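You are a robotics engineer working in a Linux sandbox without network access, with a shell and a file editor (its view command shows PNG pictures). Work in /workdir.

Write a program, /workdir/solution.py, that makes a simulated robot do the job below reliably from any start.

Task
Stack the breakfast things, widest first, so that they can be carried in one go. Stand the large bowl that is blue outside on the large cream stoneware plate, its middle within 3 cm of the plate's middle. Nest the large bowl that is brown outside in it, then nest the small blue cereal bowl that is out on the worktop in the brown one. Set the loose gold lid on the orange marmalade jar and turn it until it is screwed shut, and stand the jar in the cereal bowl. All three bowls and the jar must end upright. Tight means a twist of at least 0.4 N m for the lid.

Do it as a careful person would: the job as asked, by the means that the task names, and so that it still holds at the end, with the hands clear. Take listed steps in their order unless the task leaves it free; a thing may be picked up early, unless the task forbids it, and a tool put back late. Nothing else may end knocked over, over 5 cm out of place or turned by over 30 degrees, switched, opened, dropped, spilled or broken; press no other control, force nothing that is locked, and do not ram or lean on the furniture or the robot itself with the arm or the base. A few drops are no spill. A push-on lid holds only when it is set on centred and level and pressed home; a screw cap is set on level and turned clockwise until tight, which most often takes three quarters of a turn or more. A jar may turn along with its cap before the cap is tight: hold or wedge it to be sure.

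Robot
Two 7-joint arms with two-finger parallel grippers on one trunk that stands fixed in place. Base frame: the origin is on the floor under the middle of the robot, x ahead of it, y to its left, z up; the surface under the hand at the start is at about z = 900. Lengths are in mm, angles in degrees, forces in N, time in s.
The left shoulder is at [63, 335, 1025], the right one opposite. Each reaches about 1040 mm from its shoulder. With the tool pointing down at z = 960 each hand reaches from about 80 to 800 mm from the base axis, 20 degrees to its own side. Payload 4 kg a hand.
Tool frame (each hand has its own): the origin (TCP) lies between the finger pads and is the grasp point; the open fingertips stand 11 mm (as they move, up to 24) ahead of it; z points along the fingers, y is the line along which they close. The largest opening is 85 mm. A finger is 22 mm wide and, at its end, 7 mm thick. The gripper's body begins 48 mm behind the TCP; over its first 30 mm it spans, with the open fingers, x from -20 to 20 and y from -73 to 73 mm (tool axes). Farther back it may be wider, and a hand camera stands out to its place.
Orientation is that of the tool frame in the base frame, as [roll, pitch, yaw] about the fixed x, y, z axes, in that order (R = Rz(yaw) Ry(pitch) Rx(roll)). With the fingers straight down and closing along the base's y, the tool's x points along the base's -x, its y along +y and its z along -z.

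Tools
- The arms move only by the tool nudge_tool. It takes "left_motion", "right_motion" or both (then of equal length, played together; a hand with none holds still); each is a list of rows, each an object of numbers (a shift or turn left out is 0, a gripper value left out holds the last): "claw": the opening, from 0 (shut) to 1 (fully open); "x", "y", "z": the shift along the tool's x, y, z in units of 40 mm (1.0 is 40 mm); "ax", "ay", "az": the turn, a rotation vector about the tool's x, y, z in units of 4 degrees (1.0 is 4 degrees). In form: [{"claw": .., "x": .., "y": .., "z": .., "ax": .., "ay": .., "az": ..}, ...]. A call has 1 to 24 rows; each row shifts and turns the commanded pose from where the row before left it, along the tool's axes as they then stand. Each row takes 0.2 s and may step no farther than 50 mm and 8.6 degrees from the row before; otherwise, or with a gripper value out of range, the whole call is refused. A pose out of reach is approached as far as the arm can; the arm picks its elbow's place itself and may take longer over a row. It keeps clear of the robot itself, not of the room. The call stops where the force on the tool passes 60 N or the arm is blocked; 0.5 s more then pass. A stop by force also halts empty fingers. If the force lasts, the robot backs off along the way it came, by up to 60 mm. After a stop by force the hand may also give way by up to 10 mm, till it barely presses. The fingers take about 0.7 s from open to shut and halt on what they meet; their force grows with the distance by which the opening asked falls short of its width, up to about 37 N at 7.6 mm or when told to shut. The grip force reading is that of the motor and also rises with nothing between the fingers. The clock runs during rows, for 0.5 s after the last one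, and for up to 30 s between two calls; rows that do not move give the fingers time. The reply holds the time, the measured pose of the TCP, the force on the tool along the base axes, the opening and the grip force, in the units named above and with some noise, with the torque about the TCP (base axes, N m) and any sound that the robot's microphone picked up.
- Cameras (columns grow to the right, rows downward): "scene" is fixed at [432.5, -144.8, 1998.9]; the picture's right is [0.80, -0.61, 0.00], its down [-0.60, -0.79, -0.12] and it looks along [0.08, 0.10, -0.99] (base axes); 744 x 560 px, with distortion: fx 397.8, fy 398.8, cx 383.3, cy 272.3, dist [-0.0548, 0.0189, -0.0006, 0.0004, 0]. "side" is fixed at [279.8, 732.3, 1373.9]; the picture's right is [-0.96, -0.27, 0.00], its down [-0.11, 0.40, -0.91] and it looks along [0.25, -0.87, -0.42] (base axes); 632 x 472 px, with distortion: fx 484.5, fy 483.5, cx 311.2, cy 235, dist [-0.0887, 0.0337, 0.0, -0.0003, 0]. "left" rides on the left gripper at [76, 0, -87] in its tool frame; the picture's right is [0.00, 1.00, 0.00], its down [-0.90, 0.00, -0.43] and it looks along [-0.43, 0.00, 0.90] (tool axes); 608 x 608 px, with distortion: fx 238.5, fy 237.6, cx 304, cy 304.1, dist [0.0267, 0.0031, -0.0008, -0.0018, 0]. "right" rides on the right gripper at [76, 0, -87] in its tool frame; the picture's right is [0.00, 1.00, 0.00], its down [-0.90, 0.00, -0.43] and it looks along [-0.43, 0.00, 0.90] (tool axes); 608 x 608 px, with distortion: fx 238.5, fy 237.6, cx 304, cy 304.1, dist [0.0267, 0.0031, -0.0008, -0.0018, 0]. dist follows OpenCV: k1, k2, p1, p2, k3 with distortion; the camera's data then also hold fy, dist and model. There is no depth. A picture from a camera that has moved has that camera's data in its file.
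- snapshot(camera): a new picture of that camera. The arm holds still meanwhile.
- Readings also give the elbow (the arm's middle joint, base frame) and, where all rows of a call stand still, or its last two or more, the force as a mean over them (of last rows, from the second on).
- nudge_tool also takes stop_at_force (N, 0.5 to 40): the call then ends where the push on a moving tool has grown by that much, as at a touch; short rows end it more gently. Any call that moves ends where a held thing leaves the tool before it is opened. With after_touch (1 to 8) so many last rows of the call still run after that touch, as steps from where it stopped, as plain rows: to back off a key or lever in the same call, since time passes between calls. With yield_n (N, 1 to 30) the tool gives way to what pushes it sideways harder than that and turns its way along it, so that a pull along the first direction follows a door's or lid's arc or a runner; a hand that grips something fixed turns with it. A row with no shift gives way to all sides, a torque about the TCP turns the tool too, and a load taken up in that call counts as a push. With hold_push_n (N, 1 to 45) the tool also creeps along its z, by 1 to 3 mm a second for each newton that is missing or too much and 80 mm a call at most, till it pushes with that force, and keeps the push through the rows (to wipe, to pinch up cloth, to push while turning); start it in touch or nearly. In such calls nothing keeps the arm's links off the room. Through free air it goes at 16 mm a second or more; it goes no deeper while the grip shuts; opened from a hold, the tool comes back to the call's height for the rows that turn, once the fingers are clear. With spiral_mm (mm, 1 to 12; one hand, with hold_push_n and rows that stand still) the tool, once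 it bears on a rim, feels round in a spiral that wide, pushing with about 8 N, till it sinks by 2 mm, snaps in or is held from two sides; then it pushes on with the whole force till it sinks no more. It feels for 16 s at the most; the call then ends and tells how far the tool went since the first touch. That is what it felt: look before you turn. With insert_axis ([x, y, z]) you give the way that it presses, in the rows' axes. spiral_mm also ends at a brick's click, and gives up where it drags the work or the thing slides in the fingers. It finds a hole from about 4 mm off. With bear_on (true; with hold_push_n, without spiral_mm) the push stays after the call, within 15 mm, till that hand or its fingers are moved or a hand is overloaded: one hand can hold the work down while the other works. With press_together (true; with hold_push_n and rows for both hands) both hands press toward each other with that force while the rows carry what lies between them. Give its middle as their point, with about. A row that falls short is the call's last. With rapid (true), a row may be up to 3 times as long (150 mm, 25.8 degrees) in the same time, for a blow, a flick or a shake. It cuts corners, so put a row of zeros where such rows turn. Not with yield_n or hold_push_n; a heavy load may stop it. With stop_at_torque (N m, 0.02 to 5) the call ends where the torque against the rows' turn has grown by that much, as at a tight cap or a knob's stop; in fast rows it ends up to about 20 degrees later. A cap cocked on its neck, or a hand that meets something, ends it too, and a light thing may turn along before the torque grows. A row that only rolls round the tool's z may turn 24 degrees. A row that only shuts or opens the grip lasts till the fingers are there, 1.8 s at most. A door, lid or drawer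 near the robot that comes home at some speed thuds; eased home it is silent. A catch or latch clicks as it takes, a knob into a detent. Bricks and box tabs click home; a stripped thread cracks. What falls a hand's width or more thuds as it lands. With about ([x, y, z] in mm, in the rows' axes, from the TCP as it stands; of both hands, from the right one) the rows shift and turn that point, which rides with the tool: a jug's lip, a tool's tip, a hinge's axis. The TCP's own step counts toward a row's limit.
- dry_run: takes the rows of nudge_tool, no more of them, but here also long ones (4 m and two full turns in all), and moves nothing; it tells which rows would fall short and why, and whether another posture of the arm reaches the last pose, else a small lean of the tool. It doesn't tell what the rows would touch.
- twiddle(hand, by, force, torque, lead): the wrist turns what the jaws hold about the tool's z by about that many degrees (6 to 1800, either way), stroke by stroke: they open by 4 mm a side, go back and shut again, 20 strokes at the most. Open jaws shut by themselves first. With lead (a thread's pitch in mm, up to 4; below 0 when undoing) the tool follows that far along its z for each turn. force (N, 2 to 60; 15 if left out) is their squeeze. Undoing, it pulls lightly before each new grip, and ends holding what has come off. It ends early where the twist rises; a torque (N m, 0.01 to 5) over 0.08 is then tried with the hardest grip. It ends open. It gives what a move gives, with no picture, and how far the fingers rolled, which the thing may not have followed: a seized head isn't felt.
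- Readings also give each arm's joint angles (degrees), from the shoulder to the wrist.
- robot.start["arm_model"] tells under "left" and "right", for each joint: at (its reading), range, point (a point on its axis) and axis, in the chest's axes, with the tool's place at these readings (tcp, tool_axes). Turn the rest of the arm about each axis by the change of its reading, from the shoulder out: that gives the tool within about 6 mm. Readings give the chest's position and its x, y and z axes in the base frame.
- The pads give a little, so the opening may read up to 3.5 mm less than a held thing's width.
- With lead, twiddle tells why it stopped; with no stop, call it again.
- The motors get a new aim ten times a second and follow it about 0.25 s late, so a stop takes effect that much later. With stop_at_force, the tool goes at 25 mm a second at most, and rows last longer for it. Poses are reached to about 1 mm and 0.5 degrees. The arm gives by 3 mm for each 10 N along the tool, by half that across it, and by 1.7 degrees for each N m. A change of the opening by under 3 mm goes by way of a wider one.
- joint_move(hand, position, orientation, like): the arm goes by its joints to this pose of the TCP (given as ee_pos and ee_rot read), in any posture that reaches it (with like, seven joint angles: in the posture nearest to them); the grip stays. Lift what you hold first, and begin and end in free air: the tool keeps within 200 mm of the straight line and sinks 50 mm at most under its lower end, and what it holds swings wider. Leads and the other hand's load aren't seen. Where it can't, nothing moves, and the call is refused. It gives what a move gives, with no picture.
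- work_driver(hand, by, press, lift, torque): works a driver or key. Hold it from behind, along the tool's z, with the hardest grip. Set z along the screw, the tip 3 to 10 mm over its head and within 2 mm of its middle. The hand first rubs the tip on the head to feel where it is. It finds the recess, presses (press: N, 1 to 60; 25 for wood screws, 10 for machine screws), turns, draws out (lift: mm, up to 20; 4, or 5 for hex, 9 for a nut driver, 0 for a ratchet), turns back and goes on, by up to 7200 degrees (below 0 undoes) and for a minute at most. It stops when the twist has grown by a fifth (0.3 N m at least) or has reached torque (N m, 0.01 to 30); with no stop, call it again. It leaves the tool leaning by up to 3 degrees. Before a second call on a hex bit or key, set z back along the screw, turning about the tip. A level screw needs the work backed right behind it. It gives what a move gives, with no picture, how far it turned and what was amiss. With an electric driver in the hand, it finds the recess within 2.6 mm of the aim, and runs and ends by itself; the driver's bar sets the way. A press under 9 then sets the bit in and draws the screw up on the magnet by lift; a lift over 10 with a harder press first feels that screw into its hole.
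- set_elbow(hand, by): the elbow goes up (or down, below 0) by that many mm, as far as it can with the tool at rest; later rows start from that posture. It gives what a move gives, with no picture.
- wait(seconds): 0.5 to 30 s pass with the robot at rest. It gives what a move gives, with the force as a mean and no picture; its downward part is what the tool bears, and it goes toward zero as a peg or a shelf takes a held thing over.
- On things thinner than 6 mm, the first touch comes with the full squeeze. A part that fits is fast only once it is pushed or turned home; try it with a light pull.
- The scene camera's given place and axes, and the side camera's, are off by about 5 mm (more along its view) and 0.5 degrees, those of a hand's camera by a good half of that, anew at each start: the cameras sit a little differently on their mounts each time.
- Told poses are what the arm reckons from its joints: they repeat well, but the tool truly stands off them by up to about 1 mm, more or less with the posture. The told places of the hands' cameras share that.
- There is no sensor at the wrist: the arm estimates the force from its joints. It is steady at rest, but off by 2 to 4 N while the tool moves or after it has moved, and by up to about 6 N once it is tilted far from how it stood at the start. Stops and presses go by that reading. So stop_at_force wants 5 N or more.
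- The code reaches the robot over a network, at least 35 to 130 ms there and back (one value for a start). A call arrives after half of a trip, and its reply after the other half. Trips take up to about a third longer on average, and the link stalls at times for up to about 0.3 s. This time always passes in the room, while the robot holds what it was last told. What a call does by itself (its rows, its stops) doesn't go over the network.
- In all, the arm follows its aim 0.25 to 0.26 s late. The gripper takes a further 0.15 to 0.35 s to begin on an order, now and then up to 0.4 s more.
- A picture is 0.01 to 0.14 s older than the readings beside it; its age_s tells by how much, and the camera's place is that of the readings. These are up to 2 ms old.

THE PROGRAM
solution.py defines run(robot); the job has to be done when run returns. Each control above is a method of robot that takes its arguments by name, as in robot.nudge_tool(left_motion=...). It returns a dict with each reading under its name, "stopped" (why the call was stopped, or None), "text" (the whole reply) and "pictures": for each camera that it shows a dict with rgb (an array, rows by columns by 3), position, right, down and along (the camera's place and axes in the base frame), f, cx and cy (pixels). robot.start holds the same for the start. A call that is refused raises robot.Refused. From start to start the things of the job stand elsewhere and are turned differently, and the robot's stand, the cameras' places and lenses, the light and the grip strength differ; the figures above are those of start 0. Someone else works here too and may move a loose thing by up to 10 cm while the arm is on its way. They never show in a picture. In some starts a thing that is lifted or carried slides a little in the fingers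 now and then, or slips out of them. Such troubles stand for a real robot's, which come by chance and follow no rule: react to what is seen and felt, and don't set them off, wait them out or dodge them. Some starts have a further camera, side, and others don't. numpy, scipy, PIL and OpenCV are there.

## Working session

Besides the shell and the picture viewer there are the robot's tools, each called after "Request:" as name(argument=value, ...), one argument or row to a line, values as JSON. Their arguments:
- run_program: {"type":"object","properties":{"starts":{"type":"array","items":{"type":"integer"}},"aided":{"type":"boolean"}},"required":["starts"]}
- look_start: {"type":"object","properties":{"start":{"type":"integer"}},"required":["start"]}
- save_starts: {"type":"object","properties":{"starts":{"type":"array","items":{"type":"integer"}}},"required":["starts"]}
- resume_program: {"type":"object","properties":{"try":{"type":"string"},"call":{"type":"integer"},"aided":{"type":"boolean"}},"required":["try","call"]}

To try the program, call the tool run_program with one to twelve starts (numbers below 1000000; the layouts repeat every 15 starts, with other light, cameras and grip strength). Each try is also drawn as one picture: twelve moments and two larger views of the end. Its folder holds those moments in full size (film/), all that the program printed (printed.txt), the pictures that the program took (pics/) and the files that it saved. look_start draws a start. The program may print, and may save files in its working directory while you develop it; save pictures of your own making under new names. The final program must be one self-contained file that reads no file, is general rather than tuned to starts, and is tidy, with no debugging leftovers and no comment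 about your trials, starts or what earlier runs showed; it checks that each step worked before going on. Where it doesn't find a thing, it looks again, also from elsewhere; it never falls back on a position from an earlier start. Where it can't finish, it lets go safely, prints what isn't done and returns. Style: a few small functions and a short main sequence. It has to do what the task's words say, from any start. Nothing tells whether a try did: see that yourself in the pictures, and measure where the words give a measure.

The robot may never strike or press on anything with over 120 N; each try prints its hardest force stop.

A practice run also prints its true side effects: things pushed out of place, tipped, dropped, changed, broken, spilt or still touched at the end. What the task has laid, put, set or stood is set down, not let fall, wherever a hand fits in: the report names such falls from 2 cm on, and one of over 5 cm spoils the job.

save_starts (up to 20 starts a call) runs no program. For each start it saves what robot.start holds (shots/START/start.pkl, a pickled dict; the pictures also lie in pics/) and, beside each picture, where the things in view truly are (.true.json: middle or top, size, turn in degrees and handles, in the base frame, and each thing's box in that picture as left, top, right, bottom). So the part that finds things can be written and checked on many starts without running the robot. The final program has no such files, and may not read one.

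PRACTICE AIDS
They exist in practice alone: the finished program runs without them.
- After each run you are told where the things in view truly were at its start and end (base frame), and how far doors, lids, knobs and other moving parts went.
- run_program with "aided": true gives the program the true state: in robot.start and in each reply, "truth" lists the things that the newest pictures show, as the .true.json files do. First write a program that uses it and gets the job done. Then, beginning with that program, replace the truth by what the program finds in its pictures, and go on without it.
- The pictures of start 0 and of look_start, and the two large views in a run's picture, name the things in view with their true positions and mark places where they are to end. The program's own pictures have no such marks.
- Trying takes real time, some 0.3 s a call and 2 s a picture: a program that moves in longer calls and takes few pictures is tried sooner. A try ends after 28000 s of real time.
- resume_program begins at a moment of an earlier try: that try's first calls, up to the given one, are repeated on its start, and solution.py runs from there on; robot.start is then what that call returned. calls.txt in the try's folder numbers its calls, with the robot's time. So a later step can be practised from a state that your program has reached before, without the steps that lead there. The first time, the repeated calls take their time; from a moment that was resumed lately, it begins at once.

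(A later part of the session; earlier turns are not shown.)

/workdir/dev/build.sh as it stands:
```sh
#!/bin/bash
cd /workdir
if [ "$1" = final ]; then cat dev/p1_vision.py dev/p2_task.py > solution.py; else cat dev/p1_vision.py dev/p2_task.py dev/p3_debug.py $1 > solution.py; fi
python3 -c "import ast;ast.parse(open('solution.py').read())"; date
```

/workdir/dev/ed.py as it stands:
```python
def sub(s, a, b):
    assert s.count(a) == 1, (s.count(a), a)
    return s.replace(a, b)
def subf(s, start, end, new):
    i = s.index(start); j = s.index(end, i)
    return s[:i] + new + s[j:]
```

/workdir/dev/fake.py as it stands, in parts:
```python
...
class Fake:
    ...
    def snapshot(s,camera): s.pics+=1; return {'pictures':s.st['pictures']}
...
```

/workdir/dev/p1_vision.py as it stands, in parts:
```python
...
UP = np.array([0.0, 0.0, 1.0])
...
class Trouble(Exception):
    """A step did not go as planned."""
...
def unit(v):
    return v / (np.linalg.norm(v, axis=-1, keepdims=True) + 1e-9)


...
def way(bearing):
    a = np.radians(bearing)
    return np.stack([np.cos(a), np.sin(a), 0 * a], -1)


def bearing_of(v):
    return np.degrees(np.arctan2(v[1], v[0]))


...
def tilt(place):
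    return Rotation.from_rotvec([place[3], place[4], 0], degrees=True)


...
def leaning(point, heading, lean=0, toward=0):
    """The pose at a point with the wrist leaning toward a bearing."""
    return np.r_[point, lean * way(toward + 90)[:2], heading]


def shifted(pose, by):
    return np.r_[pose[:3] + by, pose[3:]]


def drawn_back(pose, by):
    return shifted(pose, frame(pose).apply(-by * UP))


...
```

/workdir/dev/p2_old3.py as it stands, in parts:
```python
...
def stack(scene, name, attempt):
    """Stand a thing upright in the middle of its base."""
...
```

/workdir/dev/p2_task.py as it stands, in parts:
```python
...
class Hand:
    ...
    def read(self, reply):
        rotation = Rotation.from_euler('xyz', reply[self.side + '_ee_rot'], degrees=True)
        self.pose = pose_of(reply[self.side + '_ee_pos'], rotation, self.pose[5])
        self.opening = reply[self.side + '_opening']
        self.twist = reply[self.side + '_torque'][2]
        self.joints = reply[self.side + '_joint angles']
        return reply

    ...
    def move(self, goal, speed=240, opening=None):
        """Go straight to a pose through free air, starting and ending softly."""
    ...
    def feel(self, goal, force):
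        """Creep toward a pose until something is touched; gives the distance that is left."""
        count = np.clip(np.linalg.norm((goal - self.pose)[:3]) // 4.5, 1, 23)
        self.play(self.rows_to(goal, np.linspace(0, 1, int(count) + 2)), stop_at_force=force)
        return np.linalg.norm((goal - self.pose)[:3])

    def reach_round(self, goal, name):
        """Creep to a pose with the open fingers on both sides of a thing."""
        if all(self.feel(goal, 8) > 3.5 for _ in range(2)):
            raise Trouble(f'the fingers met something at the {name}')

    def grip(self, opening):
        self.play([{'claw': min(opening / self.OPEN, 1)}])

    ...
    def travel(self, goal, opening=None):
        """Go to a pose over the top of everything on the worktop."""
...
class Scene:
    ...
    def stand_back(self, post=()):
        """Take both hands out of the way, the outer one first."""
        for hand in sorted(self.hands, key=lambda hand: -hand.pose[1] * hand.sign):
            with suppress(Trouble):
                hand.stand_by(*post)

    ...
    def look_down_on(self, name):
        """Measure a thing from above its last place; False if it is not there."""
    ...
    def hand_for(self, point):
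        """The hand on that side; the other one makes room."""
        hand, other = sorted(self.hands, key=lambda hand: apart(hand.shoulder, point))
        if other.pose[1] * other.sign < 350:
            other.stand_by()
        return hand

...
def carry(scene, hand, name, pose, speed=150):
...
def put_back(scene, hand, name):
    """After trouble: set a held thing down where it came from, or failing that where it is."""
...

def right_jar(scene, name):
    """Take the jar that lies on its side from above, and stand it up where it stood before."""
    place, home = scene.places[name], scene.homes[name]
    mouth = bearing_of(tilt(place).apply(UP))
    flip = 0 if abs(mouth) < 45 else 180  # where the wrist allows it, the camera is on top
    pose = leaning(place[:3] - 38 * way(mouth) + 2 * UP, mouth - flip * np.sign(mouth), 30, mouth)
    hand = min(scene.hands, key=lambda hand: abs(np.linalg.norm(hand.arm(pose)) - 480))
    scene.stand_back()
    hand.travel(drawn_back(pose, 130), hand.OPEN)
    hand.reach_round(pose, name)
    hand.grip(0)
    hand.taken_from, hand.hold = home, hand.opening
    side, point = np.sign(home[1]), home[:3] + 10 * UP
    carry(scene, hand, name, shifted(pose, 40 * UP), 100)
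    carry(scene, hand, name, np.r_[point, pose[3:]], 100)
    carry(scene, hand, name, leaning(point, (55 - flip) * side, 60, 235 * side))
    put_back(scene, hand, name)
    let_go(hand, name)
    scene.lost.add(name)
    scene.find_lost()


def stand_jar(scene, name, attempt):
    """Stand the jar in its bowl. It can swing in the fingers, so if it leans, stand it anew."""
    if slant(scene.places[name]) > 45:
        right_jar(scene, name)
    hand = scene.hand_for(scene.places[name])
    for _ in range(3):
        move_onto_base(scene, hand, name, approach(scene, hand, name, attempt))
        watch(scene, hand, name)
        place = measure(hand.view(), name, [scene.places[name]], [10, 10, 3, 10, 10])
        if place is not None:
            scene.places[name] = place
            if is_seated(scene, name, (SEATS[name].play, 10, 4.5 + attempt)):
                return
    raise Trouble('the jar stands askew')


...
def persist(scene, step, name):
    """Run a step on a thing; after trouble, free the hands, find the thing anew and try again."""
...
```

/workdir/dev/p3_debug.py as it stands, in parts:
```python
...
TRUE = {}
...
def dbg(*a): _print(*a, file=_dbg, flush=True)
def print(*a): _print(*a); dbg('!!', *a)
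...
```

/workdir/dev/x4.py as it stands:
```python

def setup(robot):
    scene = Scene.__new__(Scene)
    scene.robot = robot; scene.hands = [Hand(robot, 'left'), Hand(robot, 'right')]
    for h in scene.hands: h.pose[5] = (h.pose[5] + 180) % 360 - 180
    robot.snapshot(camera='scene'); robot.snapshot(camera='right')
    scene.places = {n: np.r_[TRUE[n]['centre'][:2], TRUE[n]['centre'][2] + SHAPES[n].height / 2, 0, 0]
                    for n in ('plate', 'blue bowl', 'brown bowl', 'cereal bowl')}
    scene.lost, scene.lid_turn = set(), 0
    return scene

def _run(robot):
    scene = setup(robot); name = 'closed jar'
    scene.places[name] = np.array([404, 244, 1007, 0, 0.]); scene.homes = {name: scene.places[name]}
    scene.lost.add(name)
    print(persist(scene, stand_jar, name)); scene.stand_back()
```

View /workdir/runs/037_start30020/film.png

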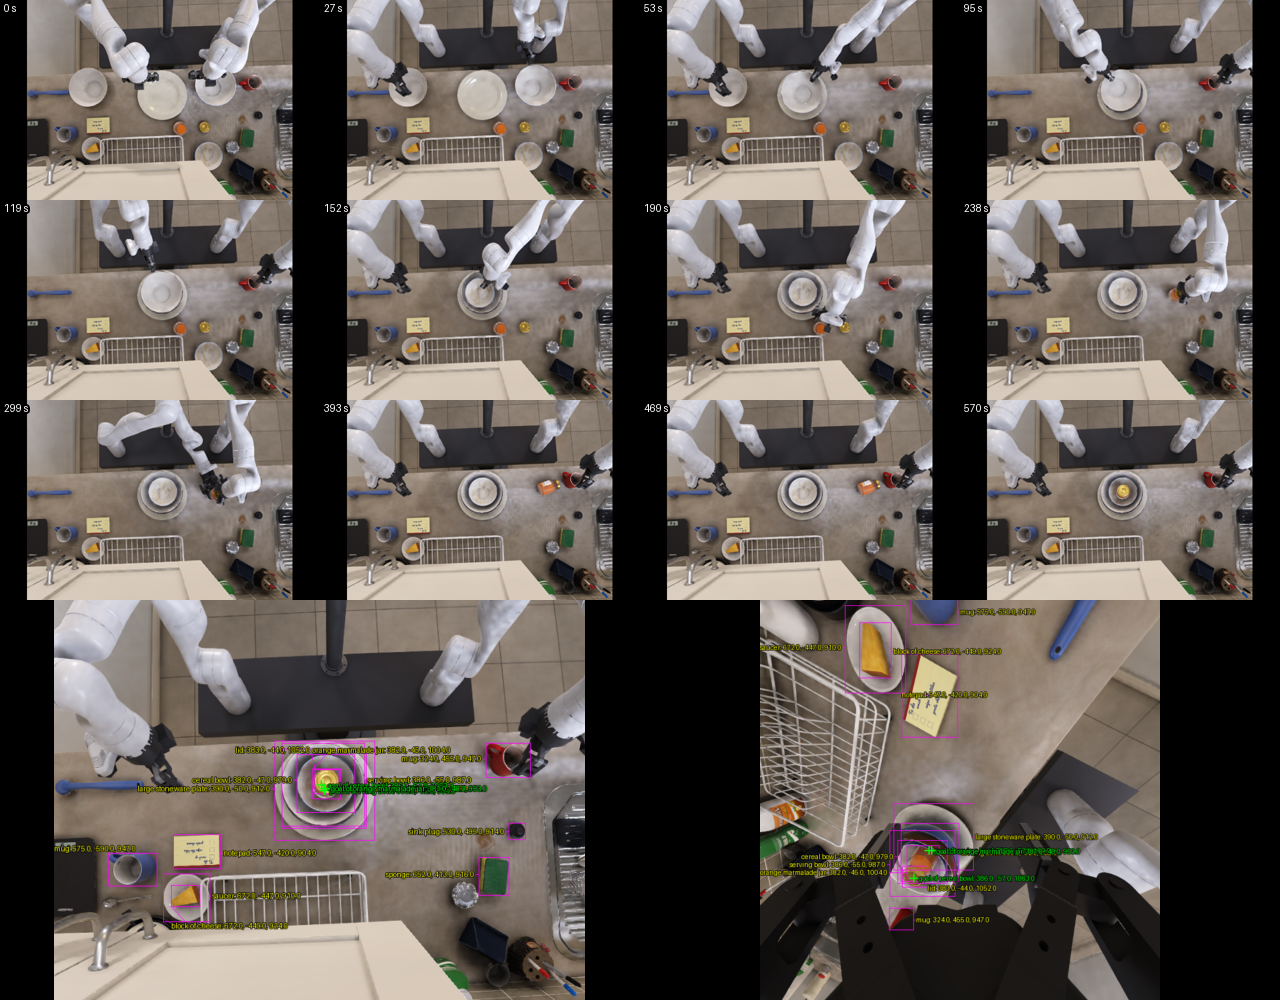

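```bash
cd /workdir; sed -n '1,/^def _run/p' dev/x4.py | head -n -1 > dev/x0.py; cat dev/x0.py > dev/x5.py; cat >> dev/x5.py <<'E'
def _run(robot):
    scene = setup(robot); scene.stand_back(); hand = scene.hands[0]
    for lean in (70, 60, 50):
        pose = leaning([480, 260, 1010], -125, lean, 235)
        hand.travel(pose, 85)
        hand.feel(shifted(pose, -100 * UP), 7)
        print(lean, 'touch at TCP height', round(hand.pose[2] - 900, 1), np.round(hand.joints))
        hand.move(pose)
    hand.travel(leaning([450, 240, 1110], 0, 0, 0))
    for lo in (1, -1):
      for mouth in (120, 140, 160, 175):
        try:
            hand.move(leaning([450, 240, 1050], lo * mouth, 25, lo * mouth)); print(lo * mouth, np.round(hand.joints))
        except Trouble as t: print(lo * mouth, t, np.round(hand.joints)); break
      hand.move(leaning([450, 240, 1110], 0, 0, 0))
E
dev/build.sh dev/x5.py
```

```text
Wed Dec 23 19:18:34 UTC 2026
```

Request:
resume_program(
  try="036_start30020",
  call=225,
  aided=true,
)

```text
start 30020: the program ran to its end; ended at 472 s after 30 calls; force stops 0; side effects: jam jar tipped; dirty mug was pushed out of place; jam jar was dropped, not set down; picture: runs/038_start30020/film.png
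truly, at the start (base frame, mm): serving bowl middle [359.0, 234.0, 950.0], turned 92.0 degrees; large stoneware plate middle [390.0, -50.0, 912.0], turned -90.0 degrees; serving bowl middle [339.0, -441.0, 950.0], turned -97.0 degrees; serving bowl top [359.0, 234.0, 908.0], turned 92.0 degrees; cereal bowl middle [730.0, 181.0, 934.0], turned 12.0 degrees; serving bowl brown top [339.0, -441.0, 908.0], turned -97.0 degrees; orange marmalade jar middle [580.0, 40.0, 951.0], turned -90.0 degrees; dirty bowl top [730.0, 181.0, 908.0], turned 12.0 degrees; lid middle [580.0, 180.0, 907.0], turned -90.0 degrees; mug middle [350.0, 432.0, 947.0], turned -90.0 degrees; notepad middle [547.0, -420.0, 904.0], turned -90.0 degrees
truly, at the end (base frame, mm): serving bowl middle [388.0, -52.0, 958.0], turned 31.0 degrees; large stoneware plate middle [390.0, -50.0, 912.0], turned -90.0 degrees; serving bowl middle [386.0, -61.0, 986.0], turned -76.0 degrees; serving bowl top [388.0, -52.0, 916.0], turned 31.0 degrees; cereal bowl middle [381.0, -54.0, 977.0], turned -8.0 degrees; serving bowl brown top [385.0, -69.0, 945.0], turned -76.0 degrees; orange marmalade jar middle [364.0, 323.0, 936.0], turned -163.0 degrees; dirty bowl top [381.0, -59.0, 951.0], turned -8.0 degrees; lid middle [351.0, 369.0, 936.0], turned 16.0 degrees; mug middle [325.0, 449.0, 947.0], turned -127.0 degrees; steel scourer middle [700.0, 328.0, 916.0]; sponge middle [652.0, 413.0, 916.0]; sink plug middle [530.0, 495.0, 914.0], turned -90.0 degrees; notepad middle [547.0, -420.0, 904.0], turned -90.0 degrees; mug middle [575.0, -590.0, 947.0], turned -120.0 degrees; block of cheese middle [672.0, -449.0, 924.0], turned -70.0 degrees
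70 touch at TCP height 55.2 [ 34.  43. -23. 115.  74.  92.  19.]
60 touch at TCP height 34.3 [ 30.  39. -25. 115.  72.  83.  24.]
50 touch at TCP height 16.3 [ 24.  35. -26. 116.  68.  73.  30.]
120 [  -2.    4.    3.  107.  -26.   60. -104.]
140 [   2.   -0.    1.  112.  -21.   50. -130.]
160 [   4.   -3.   -5.  114.   -7.   44. -165.]
175 [ -89.  -32.  -68.  113.  -45.   62. -140.]
-120 [-124.  -14. -145.   97.   18.   69.   91.]
-140 [-123.   -8. -146.  104.   21.   60.  108.]
-160 [-123.   -2. -145.  110.   20.   51.  129.]
-175 [-124.    1. -142.  113.   14.   46.  150.]
```

```bash
cd /workdir; python3 - <<'E'
import sys; sys.path.insert(0,'dev')
from ed import *
s=open('dev/p2_task.py').read()
s=subf(s,"def right_jar(","def stand_jar(",'''def right_jar(scene, name):
    """Take the lying jar round its middle and stand it where it stood, the arm beside the stack."""
    place, home = scene.places[name], scene.homes[name]
    hand, mouth = scene.hand_for(home), bearing_of(tilt(place).apply(UP))
    ahead = bearing_of(place[:3] - hand.shoulder)
    pose = leaning(place[:3] - 53 * way(mouth), ahead + (mouth - ahead) % 360 - 180, 28, mouth)
    beside = bearing_of(scene.places['plate'] - home) - 40 * hand.sign
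    hand.travel(drawn_back(pose, 130), hand.OPEN)
    hand.reach_round(pose, name)
    hand.grip(0)
    hand.taken_from, hand.hold = home, hand.opening
    carry(scene, hand, name, shifted(pose, 40 * UP), 100)
    carry(scene, hand, name, np.r_[home[:3], pose[3:]], 100)
    carry(scene, hand, name, leaning(home[:3] - 25 * UP, beside, 62, beside))
    put_back(scene, hand, name)
    let_go(hand, name)
    scene.places[name] = home


''')
open('dev/p2_task.py','w').write(s)
E
cat dev/x0.py > dev/x6.py; cat >> dev/x6.py <<'E'
_sl = search_lying
def search_lying(*a):
    p, s = _sl(*a); dbg('    L', p[:2], round(bearing_of(tilt(p).apply(UP))), round(float(s), 2)); search_lying.s = s; return p, s
def true_lying():
    j, l = (np.array(TRUE[n]['centre']) for n in ('jar', 'lid'))
    return np.round((l + 7 * unit(l - j))[:2]), round(bearing_of(l - j))
_let_go = let_go
def let_go(hand, name):
    hand.robot.snapshot(camera=hand.side); print('   release tilt', TRUE['jar']['tilt'], 'z', TRUE['jar']['centre'][2], 'tcp', round(hand.pose[2]))
    _let_go(hand, name)
def lay(scene, name, at, mouth, spin):
    hand, home = scene.hands[0], scene.homes[name]
    scene.look_down_on(name); p = scene.places[name]
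    hand.travel(leaning(p[:3] + 30 * UP, 40), 85); hand.move(leaning(p[:3] - 30 * UP, 40), 80); hand.grip(0)
    hand.move(leaning(home[:3] - 22 * UP, 40 - spin)); hand.feel(shifted(hand.pose, -15 * UP), 7); hand.grip(85)
    b = bearing_of(scene.places['plate'] - home) - 40
    g = leaning(home[:3] - 53 * UP, b, 62, b)
    hand.travel(drawn_back(g, 90), 85); hand.move(g, 70); hand.grip(0); hand.move(shifted(g, 40 * UP))
    ahead = bearing_of(np.r_[at, 0] - hand.shoulder)
    q = leaning(np.r_[at, 990], ahead + (mouth - ahead) % 360 - 180, 28, mouth)
    hand.move(np.r_[home[:3], q[3:]]); hand.move(q); hand.feel(shifted(q, -60 * UP), 7); hand.grip(85); hand.move(drawn_back(hand.pose, 110))
def _run(robot):
    scene = setup(robot); name = 'closed jar'
    scene.places[name] = np.array([404, 244, 1007, 0, 0.]); scene.homes = {name: scene.places[name]}
    for case in CASES:
        if case: lay(scene, name, *case)
        scene.places[name] = scene.homes[name]; scene.lost.add(name)
        def step(scene, name, attempt):
            p = scene.places[name]
            print(case, 'seen', np.round(p[:2]), round(bearing_of(tilt(p).apply(UP))), round(float(search_lying.s), 2), 'true', *true_lying())
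            right_jar(scene, name)
        if not persist(scene, step, name): break
    scene.stand_back()
CASES = [None, ((470, 230), -8, 60), ((400, 230), 170, 60), ((430, 200), -90, 60), ((500, 280), 20, 60), ((350, 170), -150, 60)]
E
dev/build.sh dev/x6.py
```

```text
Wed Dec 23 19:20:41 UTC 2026
```

Request:
resume_program(
  try="036_start30020",
  call=225,
  aided=true,
)

```text
start 30020: the program ran to its end; ended at 636 s after 128 calls; force stops 0; side effects: jam jar tipped; dirty mug was pushed out of place; picture: runs/039_start30020/film.png
truly, at the start (base frame, mm): serving bowl middle [359.0, 234.0, 950.0], turned 92.0 degrees; large stoneware plate middle [390.0, -50.0, 912.0], turned -90.0 degrees; serving bowl middle [339.0, -441.0, 950.0], turned -97.0 degrees; serving bowl top [359.0, 234.0, 908.0], turned 92.0 degrees; cereal bowl middle [730.0, 181.0, 934.0], turned 12.0 degrees; serving bowl brown top [339.0, -441.0, 908.0], turned -97.0 degrees; orange marmalade jar middle [580.0, 40.0, 951.0], turned -90.0 degrees; dirty bowl top [730.0, 181.0, 908.0], turned 12.0 degrees; lid middle [580.0, 180.0, 907.0], turned -90.0 degrees; mug middle [350.0, 432.0, 947.0], turned -90.0 degrees; notepad middle [547.0, -420.0, 904.0], turned -90.0 degrees
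truly, at the end (base frame, mm): serving bowl middle [388.0, -52.0, 958.0], turned 31.0 degrees; large stoneware plate middle [390.0, -50.0, 912.0], turned -90.0 degrees; serving bowl middle [386.0, -55.0, 987.0], turned -78.0 degrees; serving bowl top [388.0, -52.0, 916.0], turned 31.0 degrees; cereal bowl middle [382.0, -47.0, 979.0], turned -10.0 degrees; serving bowl brown top [386.0, -57.0, 945.0], turned -78.0 degrees; orange marmalade jar middle [465.0, 226.0, 936.0], turned 82.0 degrees; dirty bowl top [381.0, -48.0, 953.0], turned -10.0 degrees; mug middle [325.0, 449.0, 947.0], turned -127.0 degrees; lid middle [512.0, 220.0, 936.0], turned -155.0 degrees; notepad middle [547.0, -420.0, 904.0], turned -90.0 degrees; sink plug middle [530.0, 495.0, 914.0], turned -90.0 degrees; mug middle [575.0, -590.0, 947.0], turned -120.0 degrees; sponge middle [652.0, 413.0, 916.0]; block of cheese middle [672.0, -449.0, 924.0], turned -70.0 degrees; saucer middle [672.0, -447.0, 910.0], turned -90.0 degrees
truly, parts that move: washing-up liquid flip lid turns from 0 (shut) to 150 (open) degrees: -0 at the start, -0 to -0 on the way, -0 at the end; spray bottle trigger turns from 0 (shut) to 20 (open) degrees: -0 at the start, -0 to -0 on the way, -0 at the end
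None seen [348. 372.] 105 0.4 true [349. 376.] 106
   release tilt 1 z 952.0 tcp 951
Trouble: the left hand did not get there (fell short)
   release tilt 90 z 936.0 tcp 1054
Trouble: the left hand did not get there (fell short)
   release tilt 90 z 936.0 tcp 1069
Trouble: the left hand did not get there (fell short)
   release tilt 90 z 936.0 tcp 1090
((470, 230), -8, 60) seen [518. 220.] -5 0.61 true [519. 219.] -7
Trouble: the left hand did not get there (fell short)
((470, 230), -8, 60) seen [517. 219.] -5 0.61 true [519. 219.] -7
Trouble: the left hand did not get there (fell short)
((470, 230), -8, 60) seen [518. 218.] -5 0.6 true [519. 219.] -7
Trouble: the left hand did not get there (fell short)
((470, 230), -8, 60) seen [518. 220.] -5 0.61 true [519. 219.] -7
Trouble: the left hand did not get there (fell short)
```

```bash
cd /workdir; cut -c1-230 runs/039_start30020/dbg.txt | grep -v "snap\|    S " | sed -n 8,75p | sed 's/F \[.*\] Tz [-0-9.]* //'
```

```text
#10 395.9 l move<travel [ 308.3  297.5 1109.8] o 84.7 0.1 j [1, -9, -5, 102, -1, 86, -71]  
#11 396.9 l move<travel [ 309.8  297.4 1110.3] o 84.7 0.1 j [1, -8, -5, 102, -1, 86, -71]  
    L [348.  372.5] 105 0.4
!! None seen [348. 372.] 105 0.4 true [349. 376.] 106
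#13 401.0 l move<travel [ 327.4  339.9 1110.2] o 84.7 0.1 j [2, -8, 18, 103, -12, 84, 21]  
#14 404.4 l move<travel [ 345.5  380.2 1110.2] o 85.3 0.1 j [-2, -1, 36, 102, -25, 90, 115]  
#15 406.1 l move<travel [ 346.1  380.3 1050.3] o 84.7 0.0 j [-3, 3, 36, 110, -27, 81, 122]  
#16 412.0 l feel<<genexpr> [361.3 320.8 936.1] o 84.7 0.1 j [0, 12, 31, 126, -39, 59, 131]  
#17 413.7 l grip<right_jar [361.7 321.2 936.5] o 71.3 22.4 j [0, 11, 31, 126, -39, 59, 131]  
#18 415.2 l move<carry [361.3 321.1 975.8] o 71.3 23.0 j [1, 6, 31, 123, -34, 64, 124]  
#19 417.4 l move<carry [ 404.   244.3 1006.9] o 71.3 23.2 j [11, 6, 23, 116, -35, 62, 105]  
#20 421.3 l move<carry [404.  244.4 994.2] o 70.5 21.2 j [29, -1, -2, 125, 30, 44, 52]  
#21 425.1 l move<carry [404.4 243.8 981.6] o 70.5 21.5 j [52, 26, -12, 126, 63, 78, 25]  
#22 426.1 l move<carry [403.6 244.  981.8] o 70.5 21.2 j [52, 26, -12, 126, 63, 78, 25]  
#23 428.2 l feel<put_back [403.9 244.4 950.9] o 70.5 21.8 j [54, 31, -10, 128, 64, 75, 20]  
#24 429.2 l feel<put_back [402.9 243.7 950.8] o 70.5 21.4 j [54, 31, -10, 128, 64, 75, 20]  
!!    release tilt 1 z 952.0 tcp 951
#26 430.6 l grip<let_go [403.1 243.9 950.9] o 85.3 0.1 j [54, 31, -10, 128, 64, 75, 20]  
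#27 433.4 l move<let_go [341.2 175.7 999.7] o 85.3 0.1 j [63, 28, -15, 118, 51, 89, 25]  
#28 434.9 l move<travel [ 340.4  176.5 1110.3] o 85.3 0.0 j [61, 16, -17, 109, 51, 101, 42]  
#29 439.5 l move<travel [ 335.3  185.2 1113.5] o 85.3 0.1 j [52, 1, -6, 102, 30, 87, -28]  
#30 444.1 l move<travel [ 329.5  195.2 1116.5] o 85.3 0.0 j [34, -2, 8, 95, 0, 86, -92]  
#31 445.2 l move<travel [ 329.6  195.1 1116.3] o 85.3 0.0 j [34, -2, 8, 95, 0, 86, -92]  
    M closed jar [ 404.  244. 1007.    0.    0.] -> [ 402.7  244.3 1003.9   -0.    -0. ] seen 1.00 match 1.00 n1 TRUE [404 245 999] top 1006.0 tilt 0 yaw -76.0
#33 447.1 l move<travel [ 402.2  244.4 1111.1] o 85.3 0.0 j [26, 5, 14, 90, -1, 86, -52]  
#34 449.1 l move<travel [ 402.9  243.2 1033.1] o 85.3 0.1 j [26, 7, 13, 101, -2, 72, -52]  
#35 450.9 l move<lay [402.6 245.  974.1] o 85.3 0.0 j [29, 11, 18, 109, -4, 61, -50]  
#36 452.7 l grip<lay [402.6 244.3 974. ] o 71.6 23.1 j [29, 11, 18, 109, -4, 61, -50]  
#37 455.7 l move<lay [403.5 244.6 985.7] o 71.6 23.2 j [21, 10, 9, 107, -2, 63, 9]  
#38 457.4 l feel<lay [403.8 244.8 974.4] o 71.6 23.1 j [21, 11, 9, 109, -2, 61, 9] TOUCH 
#39 458.6 l grip<lay [403.8 244.8 974.4] o 85.3 0.0 j [21, 11, 9, 108, -2, 61, 9]  
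#40 460.3 l move<travel [ 404.2  245.2 1109.7] o 85.3 0.1 j [21, 5, 9, 89, -1, 86, 7]  
#41 463.5 l move<travel [ 377.2  215.  1110.4] o 85.3 0.0 j [38, 1, -9, 102, 31, 82, 23]  
#42 466.8 l move<travel [ 349.6  185.3 1109.7] o 85.3 0.0 j [55, 15, -23, 110, 52, 101, 42]  
#43 469.2 l move<travel [350.  186.3 996. ] o 85.3 0.1 j [58, 28, -20, 120, 54, 89, 24]  
#44 472.0 l move<lay [403.5 244.  954. ] o 85.3 0.0 j [49, 31, -15, 128, 65, 78, 19]  
#45 474.0 l grip<lay [403.7 243.5 954.4] o 70.5 22.7 j [49, 31, -15, 128, 65, 78, 19]  
#46 475.0 l move<lay [404.  244.8 994.2] o 70.5 22.6 j [48, 25, -16, 126, 63, 81, 26]  
#47 479.5 l move<lay [ 404.8  243.8 1006.4] o 69.9 20.8 j [-16, 38, -50, 80, 17, 100, 152]  
#48 481.5 l move<lay [469.7 229.9 990.5] o 69.9 21.5 j [-10, 47, -47, 66, 21, 105, 154]  
#49 485.1 l feel<lay [469.2 230.9 938.3] o 69.6 21.2 j [-10, 50, -46, 71, 23, 98, 153] TOUCH 
#50 486.3 l grip<lay [469.  230.4 938.3] o 85.3 0.0 j [-10, 50, -46, 71, 23, 98, 153]  
#51 488.0 l move<lay [ 519.8  222.8 1035.6] o 85.3 0.1 j [1, 49, -31, 45, 16, 118, 163]  
#52 490.4 l move<travel [ 518.4  223.3 1053.9] o 85.3 0.0 j [11, 44, -1, 45, -1, 117, 175]  left hand out of reach, approached as far as the arm can: row 2 (row 2: joint 6, 7 at its end (1 is at the sho
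!! Trouble: the left hand did not get there (fell short)
!!    release tilt 90 z 936.0 tcp 1054
#54 491.4 l grip<let_go [ 518.4  223.3 1054. ] o 85.3 0.1 j [11, 44, -1, 45, -1, 117, 175]  
#55 492.4 l move<let_go [ 518.1  223.5 1059.3] o 85.3 0.0 j [11, 44, -1, 45, -1, 117, 175]  left hand out of reach, approached as far as the arm can: row 2 (row 2: joint 6, 7 at its end (1 is at the sho
#56 493.7 l move<travel [ 517.2  223.6 1068.6] o 85.3 0.1 j [6, 43, -15, 44, 6, 118, 170]  left hand out of reach, approached as far as the arm can: row 1 (row 1: joint 6 at its end (1 is at the shoulde
!! Trouble: the left hand did not get there (fell short)
!!    release tilt 90 z 936.0 tcp 1069
#58 494.7 l grip<let_go [ 517.2  223.5 1068.5] o 85.3 0.0 j [6, 43, -15, 44, 6, 118, 170]  
#59 495.9 l move<let_go [ 515.9  225.6 1077.8] o 85.3 0.0 j [6, 42, -14, 44, 5, 117, 171]  left hand out of reach, approached as far as the arm can: row 3 (row 3: joint 6 at its end (1 is at the shoulder
#60 496.9 l move<travel [ 514.7  224.7 1082.8] o 85.3 0.2 j [11, 41, -2, 45, -1, 117, 175]  left hand out of reach, approached as far as the arm can: row 1 (row 1: joint 6, 7 at its end (1 is at the sho
#61 498.0 l move<travel [ 514.4  226.2 1089.9] o 85.3 0.1 j [6, 41, -14, 45, 5, 117, 171]  left hand out of reach, approached as far as the arm can: row 1 (row 1: joint 6 at its end (1 is at the shoulder); 
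!! Trouble: the left hand did not get there (fell short)
!!    release tilt 90 z 936.0 tcp 1090
#63 499.0 l grip<let_go [ 514.5  226.1 1089.7] o 85.3 0.1 j [6, 41, -14, 45, 5, 117, 171]  
#64 500.3 l move<let_go [ 512.2  226.8 1099.7] o 85.3 0.1 j [5, 40, -15, 44, 5, 118, 171]  left hand out of reach, approached as far as the arm can: row 3 (row 3: joint 6 at its end (1 is at the shoulder); 
#65 501.5 l move<travel [ 511.3  227.5 1110.2] o 85.3 0.1 j [5, 39, -16, 44, 6, 118, 170]  
#66 505.5 l move<travel [ 461.3  275.5 1146.2] o 85.3 0.1 j [6, 20, 0, 65, -2, 105, 98]  
#67 509.6 l move<travel [ 410.   322.2 1183.2] o 85.3 0.0 j [9, 4, 11, 77, -4, 98, 21]  
#68 513.6 l move<travel [ 360.6  370.6 1219.4] o 85.3 0.1 j [1, -8, 14, 84, -6, 94, -52]  
#69 515.9 l move<travel [ 329.2  194.  1116.5] o 85.3 0.1 j [14, -1, -13, 95, 0, 86, -91]  
#70 516.9 l move<travel [ 329.7  196.1 1116.8] o 85.3 0.0 j [13, -1, -12, 95, 0, 87, -91]  
    M closed jar [ 404.  244. 1007.    0.    0.] -> None seen 1.00 match 0.29 n3 TRUE [512 220 936] top 943.0 tilt 90 yaw -155.0
#72 519.2 l move<travel [ 359.8  369.8 1219.9] o 85.3 0.1 j [3, -9, 16, 84, -6, 94, -53]  
    L [528. 221.] 0 0.53
```

```bash
cd /workdir; python3 - <<'E'
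import sys; sys.path.insert(0,'dev')
from ed import *
s=open('dev/p2_task.py').read()
s=sub(s,"% 360 - 180, 28, mouth)","% 360 - 180, 22, mouth)")
s=sub(s,"    hand.travel(drawn_back(pose, 130), hand.OPEN)\n","    hand.travel(leaning(pose[:3] + 120 * UP, pose[5]), hand.OPEN)\n")
s=sub(s,"beside, 62, beside","beside, 63, beside")
open('dev/p2_task.py','w').write(s)
s=open('dev/x6.py').read()
s=sub(s,"hand.move(drawn_back(hand.pose, 110))","hand.move(leaning(hand.pose[:3] + 120 * UP, hand.pose[5]), 100)")
s=sub(s,"((470, 230), -8, 60)","((470, 230), -13, 60)")
open('dev/x6.py','w').write(s)
E
dev/build.sh dev/x6.py
```

```text
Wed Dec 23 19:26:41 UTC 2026
```

Request:
resume_program(
  try="036_start30020",
  call=225,
  aided=true,
)

```text
start 30020: the program crashed; ended at 596 s after 101 calls; force stops 0; side effects: dirty mug was pushed out of place; jam jar is still touched; jam jar was dropped, not set down; orange marmalade jar was let fall 9 cm into its place; picture: runs/040_start30020/film.png
truly, at the start (base frame, mm): serving bowl middle [359.0, 234.0, 950.0], turned 92.0 degrees; large stoneware plate middle [390.0, -50.0, 912.0], turned -90.0 degrees; serving bowl middle [339.0, -441.0, 950.0], turned -97.0 degrees; serving bowl top [359.0, 234.0, 908.0], turned 92.0 degrees; cereal bowl middle [730.0, 181.0, 934.0], turned 12.0 degrees; serving bowl brown top [339.0, -441.0, 908.0], turned -97.0 degrees; orange marmalade jar middle [580.0, 40.0, 951.0], turned -90.0 degrees; dirty bowl top [730.0, 181.0, 908.0], turned 12.0 degrees; lid middle [580.0, 180.0, 907.0], turned -90.0 degrees; mug middle [350.0, 432.0, 947.0], turned -90.0 degrees; notepad middle [547.0, -420.0, 904.0], turned -90.0 degrees
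truly, at the end (base frame, mm): serving bowl middle [388.0, -52.0, 958.0], turned 31.0 degrees; large stoneware plate middle [390.0, -50.0, 912.0], turned -90.0 degrees; serving bowl middle [386.0, -55.0, 987.0], turned -78.0 degrees; serving bowl top [388.0, -52.0, 916.0], turned 31.0 degrees; cereal bowl middle [382.0, -47.0, 979.0], turned -10.0 degrees; serving bowl brown top [386.0, -57.0, 945.0], turned -78.0 degrees; orange marmalade jar middle [403.0, 243.0, 991.0], turned 82.0 degrees; dirty bowl top [381.0, -48.0, 953.0], turned -10.0 degrees; lid middle [403.0, 243.0, 1039.0], turned 179.0 degrees; mug middle [325.0, 449.0, 947.0], turned -127.0 degrees; sink plug middle [530.0, 495.0, 914.0], turned -90.0 degrees; sponge middle [652.0, 413.0, 916.0]; steel scourer middle [700.0, 328.0, 916.0]; notepad middle [547.0, -420.0, 904.0], turned -90.0 degrees; mug middle [575.0, -590.0, 947.0], turned -120.0 degrees; block of cheese middle [672.0, -449.0, 924.0], turned -70.0 degrees
truly, parts that move: washing-up liquid flip lid turns from 0 (shut) to 150 (open) degrees: -0 at the start, -0 to -0 on the way, -0 at the end
None seen [348. 372.] 105 0.4 true [349. 376.] 106
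   release tilt 1 z 952.0 tcp 952
((470, 230), -13, 60) seen [520. 214.] -10 0.61 true [520. 213.] -12
   release tilt 0 z 952.0 tcp 957
Traceback (most recent call last):
  File "solution.py", line 1126, in run
    _run(Spy(robot))
    ~~~~^^^^^^^^^^^^
  File "solution.py", line 1163, in _run
    if case: lay(scene, name, *case)
             ~~~^^^^^^^^^^^^^^^^^^^^
  File "solution.py", line 1158, in lay
    hand.move(np.r_[home[:3], q[3:]]); hand.move(q); hand.feel(shifted(q, -60 * UP), 7); hand.grip(85); hand.move(leaning(hand.pose[:3] + 120 * UP, hand.pose[5]), 100)
    ~~~~~~~~~^^^^^^^^^^^^^^^^^^^^^^^^
  File "solution.py", line 421, in move
    stopped = self.play(rows)
  File "solution.py", line 400, in play
    raise Trouble(f'a move was refused ({refusal})') from None
<run_path>.Trouble: a move was refused (row 7 steps farther than a row can; nothing moved)
```

```bash
cd /workdir; python3 - <<'E'
import sys; sys.path.insert(0,'dev')
from ed import *
s=open('dev/p2_task.py').read()
s=sub(s,"    scene.places[name] = home\n","    if not scene.look_down_on(name):\n        raise Trouble('the jar did not stay upright')\n")
open('dev/p2_task.py','w').write(s)
s=open('dev/x6.py').read()
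s=sub(s,"hand.move(np.r_[home[:3], q[3:]])","hand.move(np.r_[home[:3], q[3:]], 150)")
s=sub(s,"scene.look_down_on(name); p =","p =")
s=sub(s,"((470, 230), -13, 60), ","")
s=sub(s,"((350, 170), -150, 60)]","((350, 170), -150, 60), ((580, 200), -30, 60)]")
open('dev/x6.py','w').write(s)
E
dev/build.sh dev/x6.py
```

```text
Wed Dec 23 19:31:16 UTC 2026
```

Request:
resume_program(
  try="036_start30020",
  call=225,
  aided=true,
)

```text
start 30020: the program crashed; ended at 521 s after 70 calls; force stops 0; side effects: dirty mug was pushed out of place; jam jar is still touched; jam jar/cap is still touched; jam jar was dropped, not set down; orange marmalade jar was let fall 9 cm into its place; picture: runs/041_start30020/film.png
truly, at the start (base frame, mm): serving bowl middle [359.0, 234.0, 950.0], turned 92.0 degrees; large stoneware plate middle [390.0, -50.0, 912.0], turned -90.0 degrees; serving bowl middle [339.0, -441.0, 950.0], turned -97.0 degrees; serving bowl top [359.0, 234.0, 908.0], turned 92.0 degrees; cereal bowl middle [730.0, 181.0, 934.0], turned 12.0 degrees; serving bowl brown top [339.0, -441.0, 908.0], turned -97.0 degrees; orange marmalade jar middle [580.0, 40.0, 951.0], turned -90.0 degrees; dirty bowl top [730.0, 181.0, 908.0], turned 12.0 degrees; lid middle [580.0, 180.0, 907.0], turned -90.0 degrees; mug middle [350.0, 432.0, 947.0], turned -90.0 degrees; notepad middle [547.0, -420.0, 904.0], turned -90.0 degrees
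truly, at the end (base frame, mm): serving bowl middle [388.0, -52.0, 958.0], turned 31.0 degrees; large stoneware plate middle [390.0, -50.0, 912.0], turned -90.0 degrees; serving bowl middle [386.0, -55.0, 987.0], turned -78.0 degrees; serving bowl top [388.0, -52.0, 916.0], turned 31.0 degrees; cereal bowl middle [382.0, -47.0, 979.0], turned -10.0 degrees; serving bowl brown top [386.0, -57.0, 945.0], turned -78.0 degrees; orange marmalade jar middle [419.0, 221.0, 959.0], turned 165.0 degrees; dirty bowl top [381.0, -48.0, 953.0], turned -10.0 degrees; lid middle [402.0, 240.0, 1000.0], turned -107.0 degrees; mug middle [325.0, 449.0, 947.0], turned -127.0 degrees; sink plug middle [530.0, 495.0, 914.0], turned -90.0 degrees; sponge middle [652.0, 413.0, 916.0]; steel scourer middle [700.0, 328.0, 916.0]; notepad middle [547.0, -420.0, 904.0], turned -90.0 degrees; mug middle [575.0, -590.0, 947.0], turned -120.0 degrees; block of cheese middle [672.0, -449.0, 924.0], turned -70.0 degrees
None seen [350. 374.] 105 0.39 true [349. 376.] 106
Trouble: the closed jar is not in the fingers
   release tilt 90 z 936.0 tcp 1007
None seen [379. 354.] 100 0.49 true [381. 356.] 100
   release tilt 0 z 952.0 tcp 953
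Traceback (most recent call last):
  File "solution.py", line 1127, in run
    _run(Spy(robot))
    ~~~~^^^^^^^^^^^^
  File "solution.py", line 1164, in _run
    if case: lay(scene, name, *case)
             ~~~^^^^^^^^^^^^^^^^^^^^
  File "solution.py", line 1159, in lay
    hand.move(np.r_[home[:3], q[3:]], 150); hand.move(q); hand.feel(shifted(q, -60 * UP), 7); hand.grip(85); hand.move(leaning(hand.pose[:3] + 120 * UP, hand.pose[5]), 100)
    ~~~~~~~~~^^^^^^^^^^^^^^^^^^^^^^^^^^^^^
  File "solution.py", line 423, in move
    raise Trouble(f'the {self.side} hand did not get there ({stopped or "fell short"})')
<run_path>.Trouble: the left hand did not get there (stopped in row 12 (left hand): the held thing left the tool; the commanded pose is now the measured one)
```

```bash
cd /workdir; cut -c1-260 runs/041_start30020/dbg.txt | grep -v "snap\|    S \|travel"  | sed 's/ Tz [-0-9.]* / /'; echo; cut -c1-260 runs/040_start30020/dbg.txt | grep "carry\|right_jar\|feel"  | sed 's/ Tz [-0-9.]* / /'
```

```text
    M closed jar [ 404.  244. 1007.    0.    0.] -> None seen 0.51 match 0.21 n3 TRUE [351 369 936] top 943.0 tilt 90 yaw 16.0
#6 392.3 l stand_back<overview [ 360.   370.2 1219.8] F [ 0.9  2.8 -0.6] o 84.7 0.1 j [-5, -8, 9, 83, -7, 95, -52]  
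    L [348. 368.] 110 0.43
    L [333. 287.] -170 0.05
    L [336. 386.] 105 0.46
    L [349.5 374. ] 105 0.39
!! None seen [350. 374.] 105 0.39 true [349. 376.] 106
#16 411.6 l feel<<genexpr> [363.9 323.5 936. ] F [ 0.   1.1 -0.5] o 84.7 0.0 j [-8, 9, 14, 125, -30, 54, 118]  
#17 413.3 l grip<right_jar [363.9 323.6 936.1] F [ 0.4  0.9 -0.4] o 71.6 22.9 j [-8, 9, 14, 125, -30, 54, 118]  
#18 414.8 l move<carry [363.2 322.5 976.1] F [ 2.2  1.8 -4.4] o 70.8 21.1 j [-8, 4, 14, 121, -26, 60, 111]  
#19 417.2 l move<carry [ 404.   244.1 1006.6] F [1.4 2.7 0.7] o 0.0 16.7 j [2, 5, 7, 114, -26, 60, 93] stopped in row 8 (left hand): the held thing left the tool; the commanded pose is now the measured one 
#20 418.3 l check_hold<carry [ 403.9  244.2 1006.8] F [2.1 2.8 0.5] o 0.0 17.2 j [2, 5, 7, 114, -26, 60, 93]  
!! Trouble: the closed jar is not in the fingers
!!    release tilt 90 z 936.0 tcp 1007
#22 420.3 l grip<let_go [ 403.9  244.2 1006.8] F [2.4 2.8 0.5] o 85.3 0.1 j [2, 5, 7, 114, -26, 60, 93]  
#23 423.1 l move<let_go [ 393.4  281.9 1103.6] F [ 0.6  1.9 -1.2] o 85.3 0.2 j [-2, 0, 10, 100, -22, 79, 91]  
    M closed jar [ 389.5  294.5 1007.     0.     0. ] -> None seen 1.00 match 0.17 n3 TRUE [382 349 936] top 943.0 tilt 90 yaw 10.0
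    L [378.5 349.5] 100 0.34
    L [372.5 319.5] 135 0.06
    L [366.5 364.5] 100 0.45
    L [378.5 354. ] 100 0.49
!! None seen [379. 354.] 100 0.49 true [381. 356.] 100
#39 453.1 l feel<<genexpr> [387.6 302.  935.5] F [0.  1.2 1.4] o 85.3 0.0 j [-16, 12, 0, 121, -28, 53, 114]  
#40 454.9 l grip<right_jar [387.8 302.  935.8] F [1.7 2.5 2.4] o 71.3 22.4 j [-16, 12, 0, 121, -28, 53, 114]  
#41 456.3 l move<carry [387.3 301.6 975.4] F [ 0.6  0.8 -7.2] o 71.3 22.7 j [-16, 8, 0, 116, -25, 60, 110]  
#42 458.1 l move<carry [ 404.4  243.7 1007.2] F [-0.4  1.9 -4.1] o 71.3 22.8 j [-9, 7, -4, 111, -24, 62, 96]  
#43 461.8 l move<carry [404.6 244.8 994.6] F [ 2.3  1.7 -4.2] o 71.3 22.6 j [12, 2, -22, 122, 33, 49, 52]  
#44 465.4 l move<carry [404.2 243.6 981.9] F [ 0.6 -0.1 -5.3] o 71.3 22.8 j [41, 29, -26, 126, 65, 86, 21]  
#45 466.5 l move<carry [404.2 243.3 982.1] F [ 0.8  1.6 -5.9] o 71.3 22.7 j [44, 33, -25, 126, 66, 89, 16]  
#46 468.5 l feel<put_back [404.1 244.6 952.9] F [3.5 2.3 1.2] o 71.3 23.1 j [46, 38, -24, 128, 68, 87, 11]  
#47 469.5 l feel<put_back [404.  244.4 953. ] F [2.  4.5 6.6] o 71.3 22.3 j [45, 38, -24, 127, 68, 88, 11]  
!!    release tilt 0 z 952.0 tcp 953
#49 471.3 l grip<let_go [404.  244.4 953.1] F [ 2.6  2.  -1.9] o 84.7 0.1 j [46, 38, -24, 127, 68, 87, 11]  
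#50 474.2 l move<let_go [338.6 172.  989. ] F [ 1.8  1.  -1.3] o 84.7 0.0 j [56, 36, -29, 118, 55, 98, 15]  
    M closed jar [ 404.2  243.4 1007.     0.     0. ] -> [ 401.8  243.6 1004.1   -0.    -0. ] seen 1.00 match 1.00 n1 TRUE [403 244 999] top 1006.0 tilt 0 yaw -63.0
#58 491.9 l move<lay [402.  244.  974.8] F [-0.6  0.1  1.6] o 84.7 0.0 j [16, 11, 2, 109, -1, 61, -53]  
#59 493.7 l grip<lay [402.2 244.  975. ] F [-0.8 -0.4  0.5] o 70.5 22.6 j [16, 11, 2, 109, 0, 61, -54]  
#60 496.7 l move<lay [403.7 244.  984.9] F [-1.8  0.4 -5.5] o 70.5 22.7 j [9, 10, -6, 107, 1, 63, 5]  
#61 498.3 l feel<lay [403.8 244.  975.2] F [-0.2  0.9 -1.7] o 70.5 22.7 j [9, 11, -6, 108, 1, 61, 4] TOUCH 
#62 499.6 l grip<lay [403.8 244.  975.2] F [0.4 1.  0.2] o 85.3 0.0 j [9, 11, -6, 108, 1, 61, 4]  
#67 513.4 l move<lay [404.  243.6 954.5] F [ 0.2 -0.6 -2.6] o 85.3 0.1 j [40, 33, -27, 127, 67, 84, 16]  
#68 515.3 l grip<lay [404.2 243.4 954.7] F [ 0.4  0.5 -1.7] o 71.3 23.0 j [40, 33, -28, 127, 67, 84, 16]  
#69 517.6 l move<lay [403.8 244.1 994.8] F [-0.1  1.2  1.6] o 63.5 21.3 j [39, 27, -29, 125, 64, 86, 24]  
#70 520.6 l move<lay [404.9 242.5 998.9] F [2.5 1.8 3.7] o 60.9 22.7 j [33, 14, -28, 127, 62, 71, 3] stopped in row 12 (left hand): the held thing left the tool; the commanded pose is now the measured one 

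#16 411.2 l feel<<genexpr> [360.8 321.7 935.6] F [-0.5  1.3  1. ] o 84.7 0.0 j [-9, 8, 14, 126, -30, 53, 117]  
#17 412.9 l grip<right_jar [361.4 322.  936.7] F [-0.2  0.6  3.2] o 71.3 22.6 j [-9, 8, 14, 126, -30, 54, 118]  
#18 414.4 l move<carry [361.2 320.9 974.9] F [ 1.7  2.4 -4.8] o 71.3 22.8 j [-8, 4, 14, 121, -26, 60, 110]  
#19 416.6 l move<carry [ 404.4  243.8 1007.5] F [-0.1  3.  -5.1] o 71.3 22.3 j [1, 5, 7, 114, -26, 60, 94]  
#20 420.3 l move<carry [403.5 244.5 995.2] F [ 1.6  1.9 -4.5] o 70.5 20.6 j [21, 1, -14, 123, 33, 47, 49]  
#21 423.9 l move<carry [405.2 243.4 982.4] F [-0.5  1.6 -5.7] o 70.5 20.9 j [46, 28, -20, 126, 64, 83, 22]  
#22 425.0 l move<carry [402.3 243.5 982.1] F [ 0.5  1.4 -7.1] o 70.5 20.5 j [49, 32, -19, 126, 65, 86, 17]  
#23 427.0 l feel<put_back [402.5 244.4 951.9] F [ 1.3  0.5 -3.8] o 70.5 20.5 j [50, 37, -18, 128, 67, 84, 12]  
#24 428.1 l feel<put_back [402.5 243.4 952.2] F [ 0.7  0.5 -4.7] o 70.5 21.3 j [50, 37, -18, 127, 66, 84, 12]  
#38 456.4 l feel<lay [403.7 244.3 974.3] F [ 0.4  1.8 -2.7] o 71.6 23.1 j [13, 11, 0, 108, 0, 61, 6] TOUCH 
#49 484.1 l feel<lay [469.9 230.2 936.6] F [ 0.4 -1.1 -3.3] o 70.5 22.3 j [-11, 53, -54, 71, 29, 100, 152] TOUCH 
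#69 531.4 l feel<<genexpr> [468.2 222.8 935.8] F [1.2 2.5 1.7] o 85.3 0.0 j [-19, 60, -77, 77, 43, 102, 135]  
#70 533.1 l grip<right_jar [468.3 222.8 935.7] F [0.9 1.7 1.8] o 72.5 22.9 j [-19, 60, -77, 77, 43, 102, 135]  
#71 534.5 l move<carry [468.5 223.  976.9] F [-0.8 -1.6 -4.8] o 72.5 22.7 j [-18, 57, -78, 73, 40, 106, 136]  
#72 536.4 l move<carry [ 404.   244.2 1006.6] F [ 2.  -1.4 -6.2] o 72.5 22.5 j [-27, 52, -85, 84, 35, 105, 132]  
#73 540.0 l move<carry [404.1 244.3 993.4] F [ 2.  -0.4 -5.2] o 71.3 20.9 j [-14, 30, -72, 108, 49, 87, 87]  
#74 543.7 l move<carry [403.9 244.2 982.2] F [ 1.   0.2 -5.8] o 71.3 21.1 j [26, 36, -48, 126, 68, 98, 16]  
#75 544.7 l check_hold<carry [403.9 244.2 982.4] F [ 1.1  0.1 -6. ] o 71.3 20.6 j [26, 36, -48, 126, 68, 98, 16]  
#76 545.7 l move<carry [404.3 244.5 982. ] F [ 0.5 -0.5 -8.3] o 71.3 21.0 j [31, 40, -45, 126, 69, 102, 10]  
#77 548.0 l feel<put_back [404.1 243.6 957.5] F [ 1.8  1.8 -6.4] o 71.3 20.9 j [33, 44, -43, 127, 70, 101, 6] TOUCH 
#78 549.2 l feel<put_back [404.8 244.5 956.8] F [ 2.7  1.2 -5.3] o 71.3 20.8 j [33, 44, -43, 127, 70, 101, 6] TOUCH 
#92 577.8 l feel<lay [403.7 244.  976.1] F [ 1.5  0.7 -3.9] o 69.9 21.2 j [7, 11, -8, 108, 2, 61, 4] TOUCH 
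```

```bash
cd /workdir; tail -42 runs/036_start30016/calls.txt | tr '\n' ';'; python3 - <<'E'
import sys; sys.path.insert(0,'dev')
from ed import *
s=open('dev/x6.py').read()
s=sub(s,"np.array([404, 244, 1007, 0, 0.])","np.r_[TRUE['jar']['centre'][:2], 1007, 0, 0.]")
s=sub(s,"        if case: lay(scene, name, *case)\n","""        try: lay(scene, name, *case)
        except Trouble as t: print('lay:', t); scene.hands[0].grip(85)
""")
s=sub(s,"CASES = [None, ","CASES = [")
open('dev/x6.py','w').write(s)
E
dev/build.sh dev/x6.py
```

```text
188 309.7 s nudge_tool;189 310.9 s nudge_tool;190 312.3 s nudge_tool;191 313.6 s nudge_tool;192 314.8 s nudge_tool;193 316.2 s nudge_tool;194 321.2 s nudge_tool;195 322.3 s nudge_tool;196 323.5 s nudge_tool;197 325.4 s nudge_tool;198 327.2 s nudge_tool;199 332.3 s nudge_tool;200 335.5 s nudge_tool;201 336.9 s nudge_tool;202 337.1 s snapshot;203 338.7 s nudge_tool;204 341.9 s nudge_tool;205 343.8 s nudge_tool;206 344.9 s nudge_tool;207 345.0 s snapshot;208 346.3 s nudge_tool;209 346.6 s snapshot;210 348.1 s nudge_tool;211 348.2 s snapshot;212 350.4 s nudge_tool;213 350.5 s snapshot;214 351.6 s nudge_tool;215 351.8 s snapshot;216 356.1 s nudge_tool;217 356.2 s snapshot;218 358.3 s nudge_tool;219 358.5 s snapshot;220 359.8 s nudge_tool;221 362.2 s nudge_tool;222 363.5 s nudge_tool;223 366.3 s nudge_tool;224 366.4 s snapshot;225 369.6 s nudge_tool;226 370.7 s nudge_tool;227 370.8 s snapshot;228 374.3 s nudge_tool;229 377.8 s nudge_tool;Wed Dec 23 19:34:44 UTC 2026
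```

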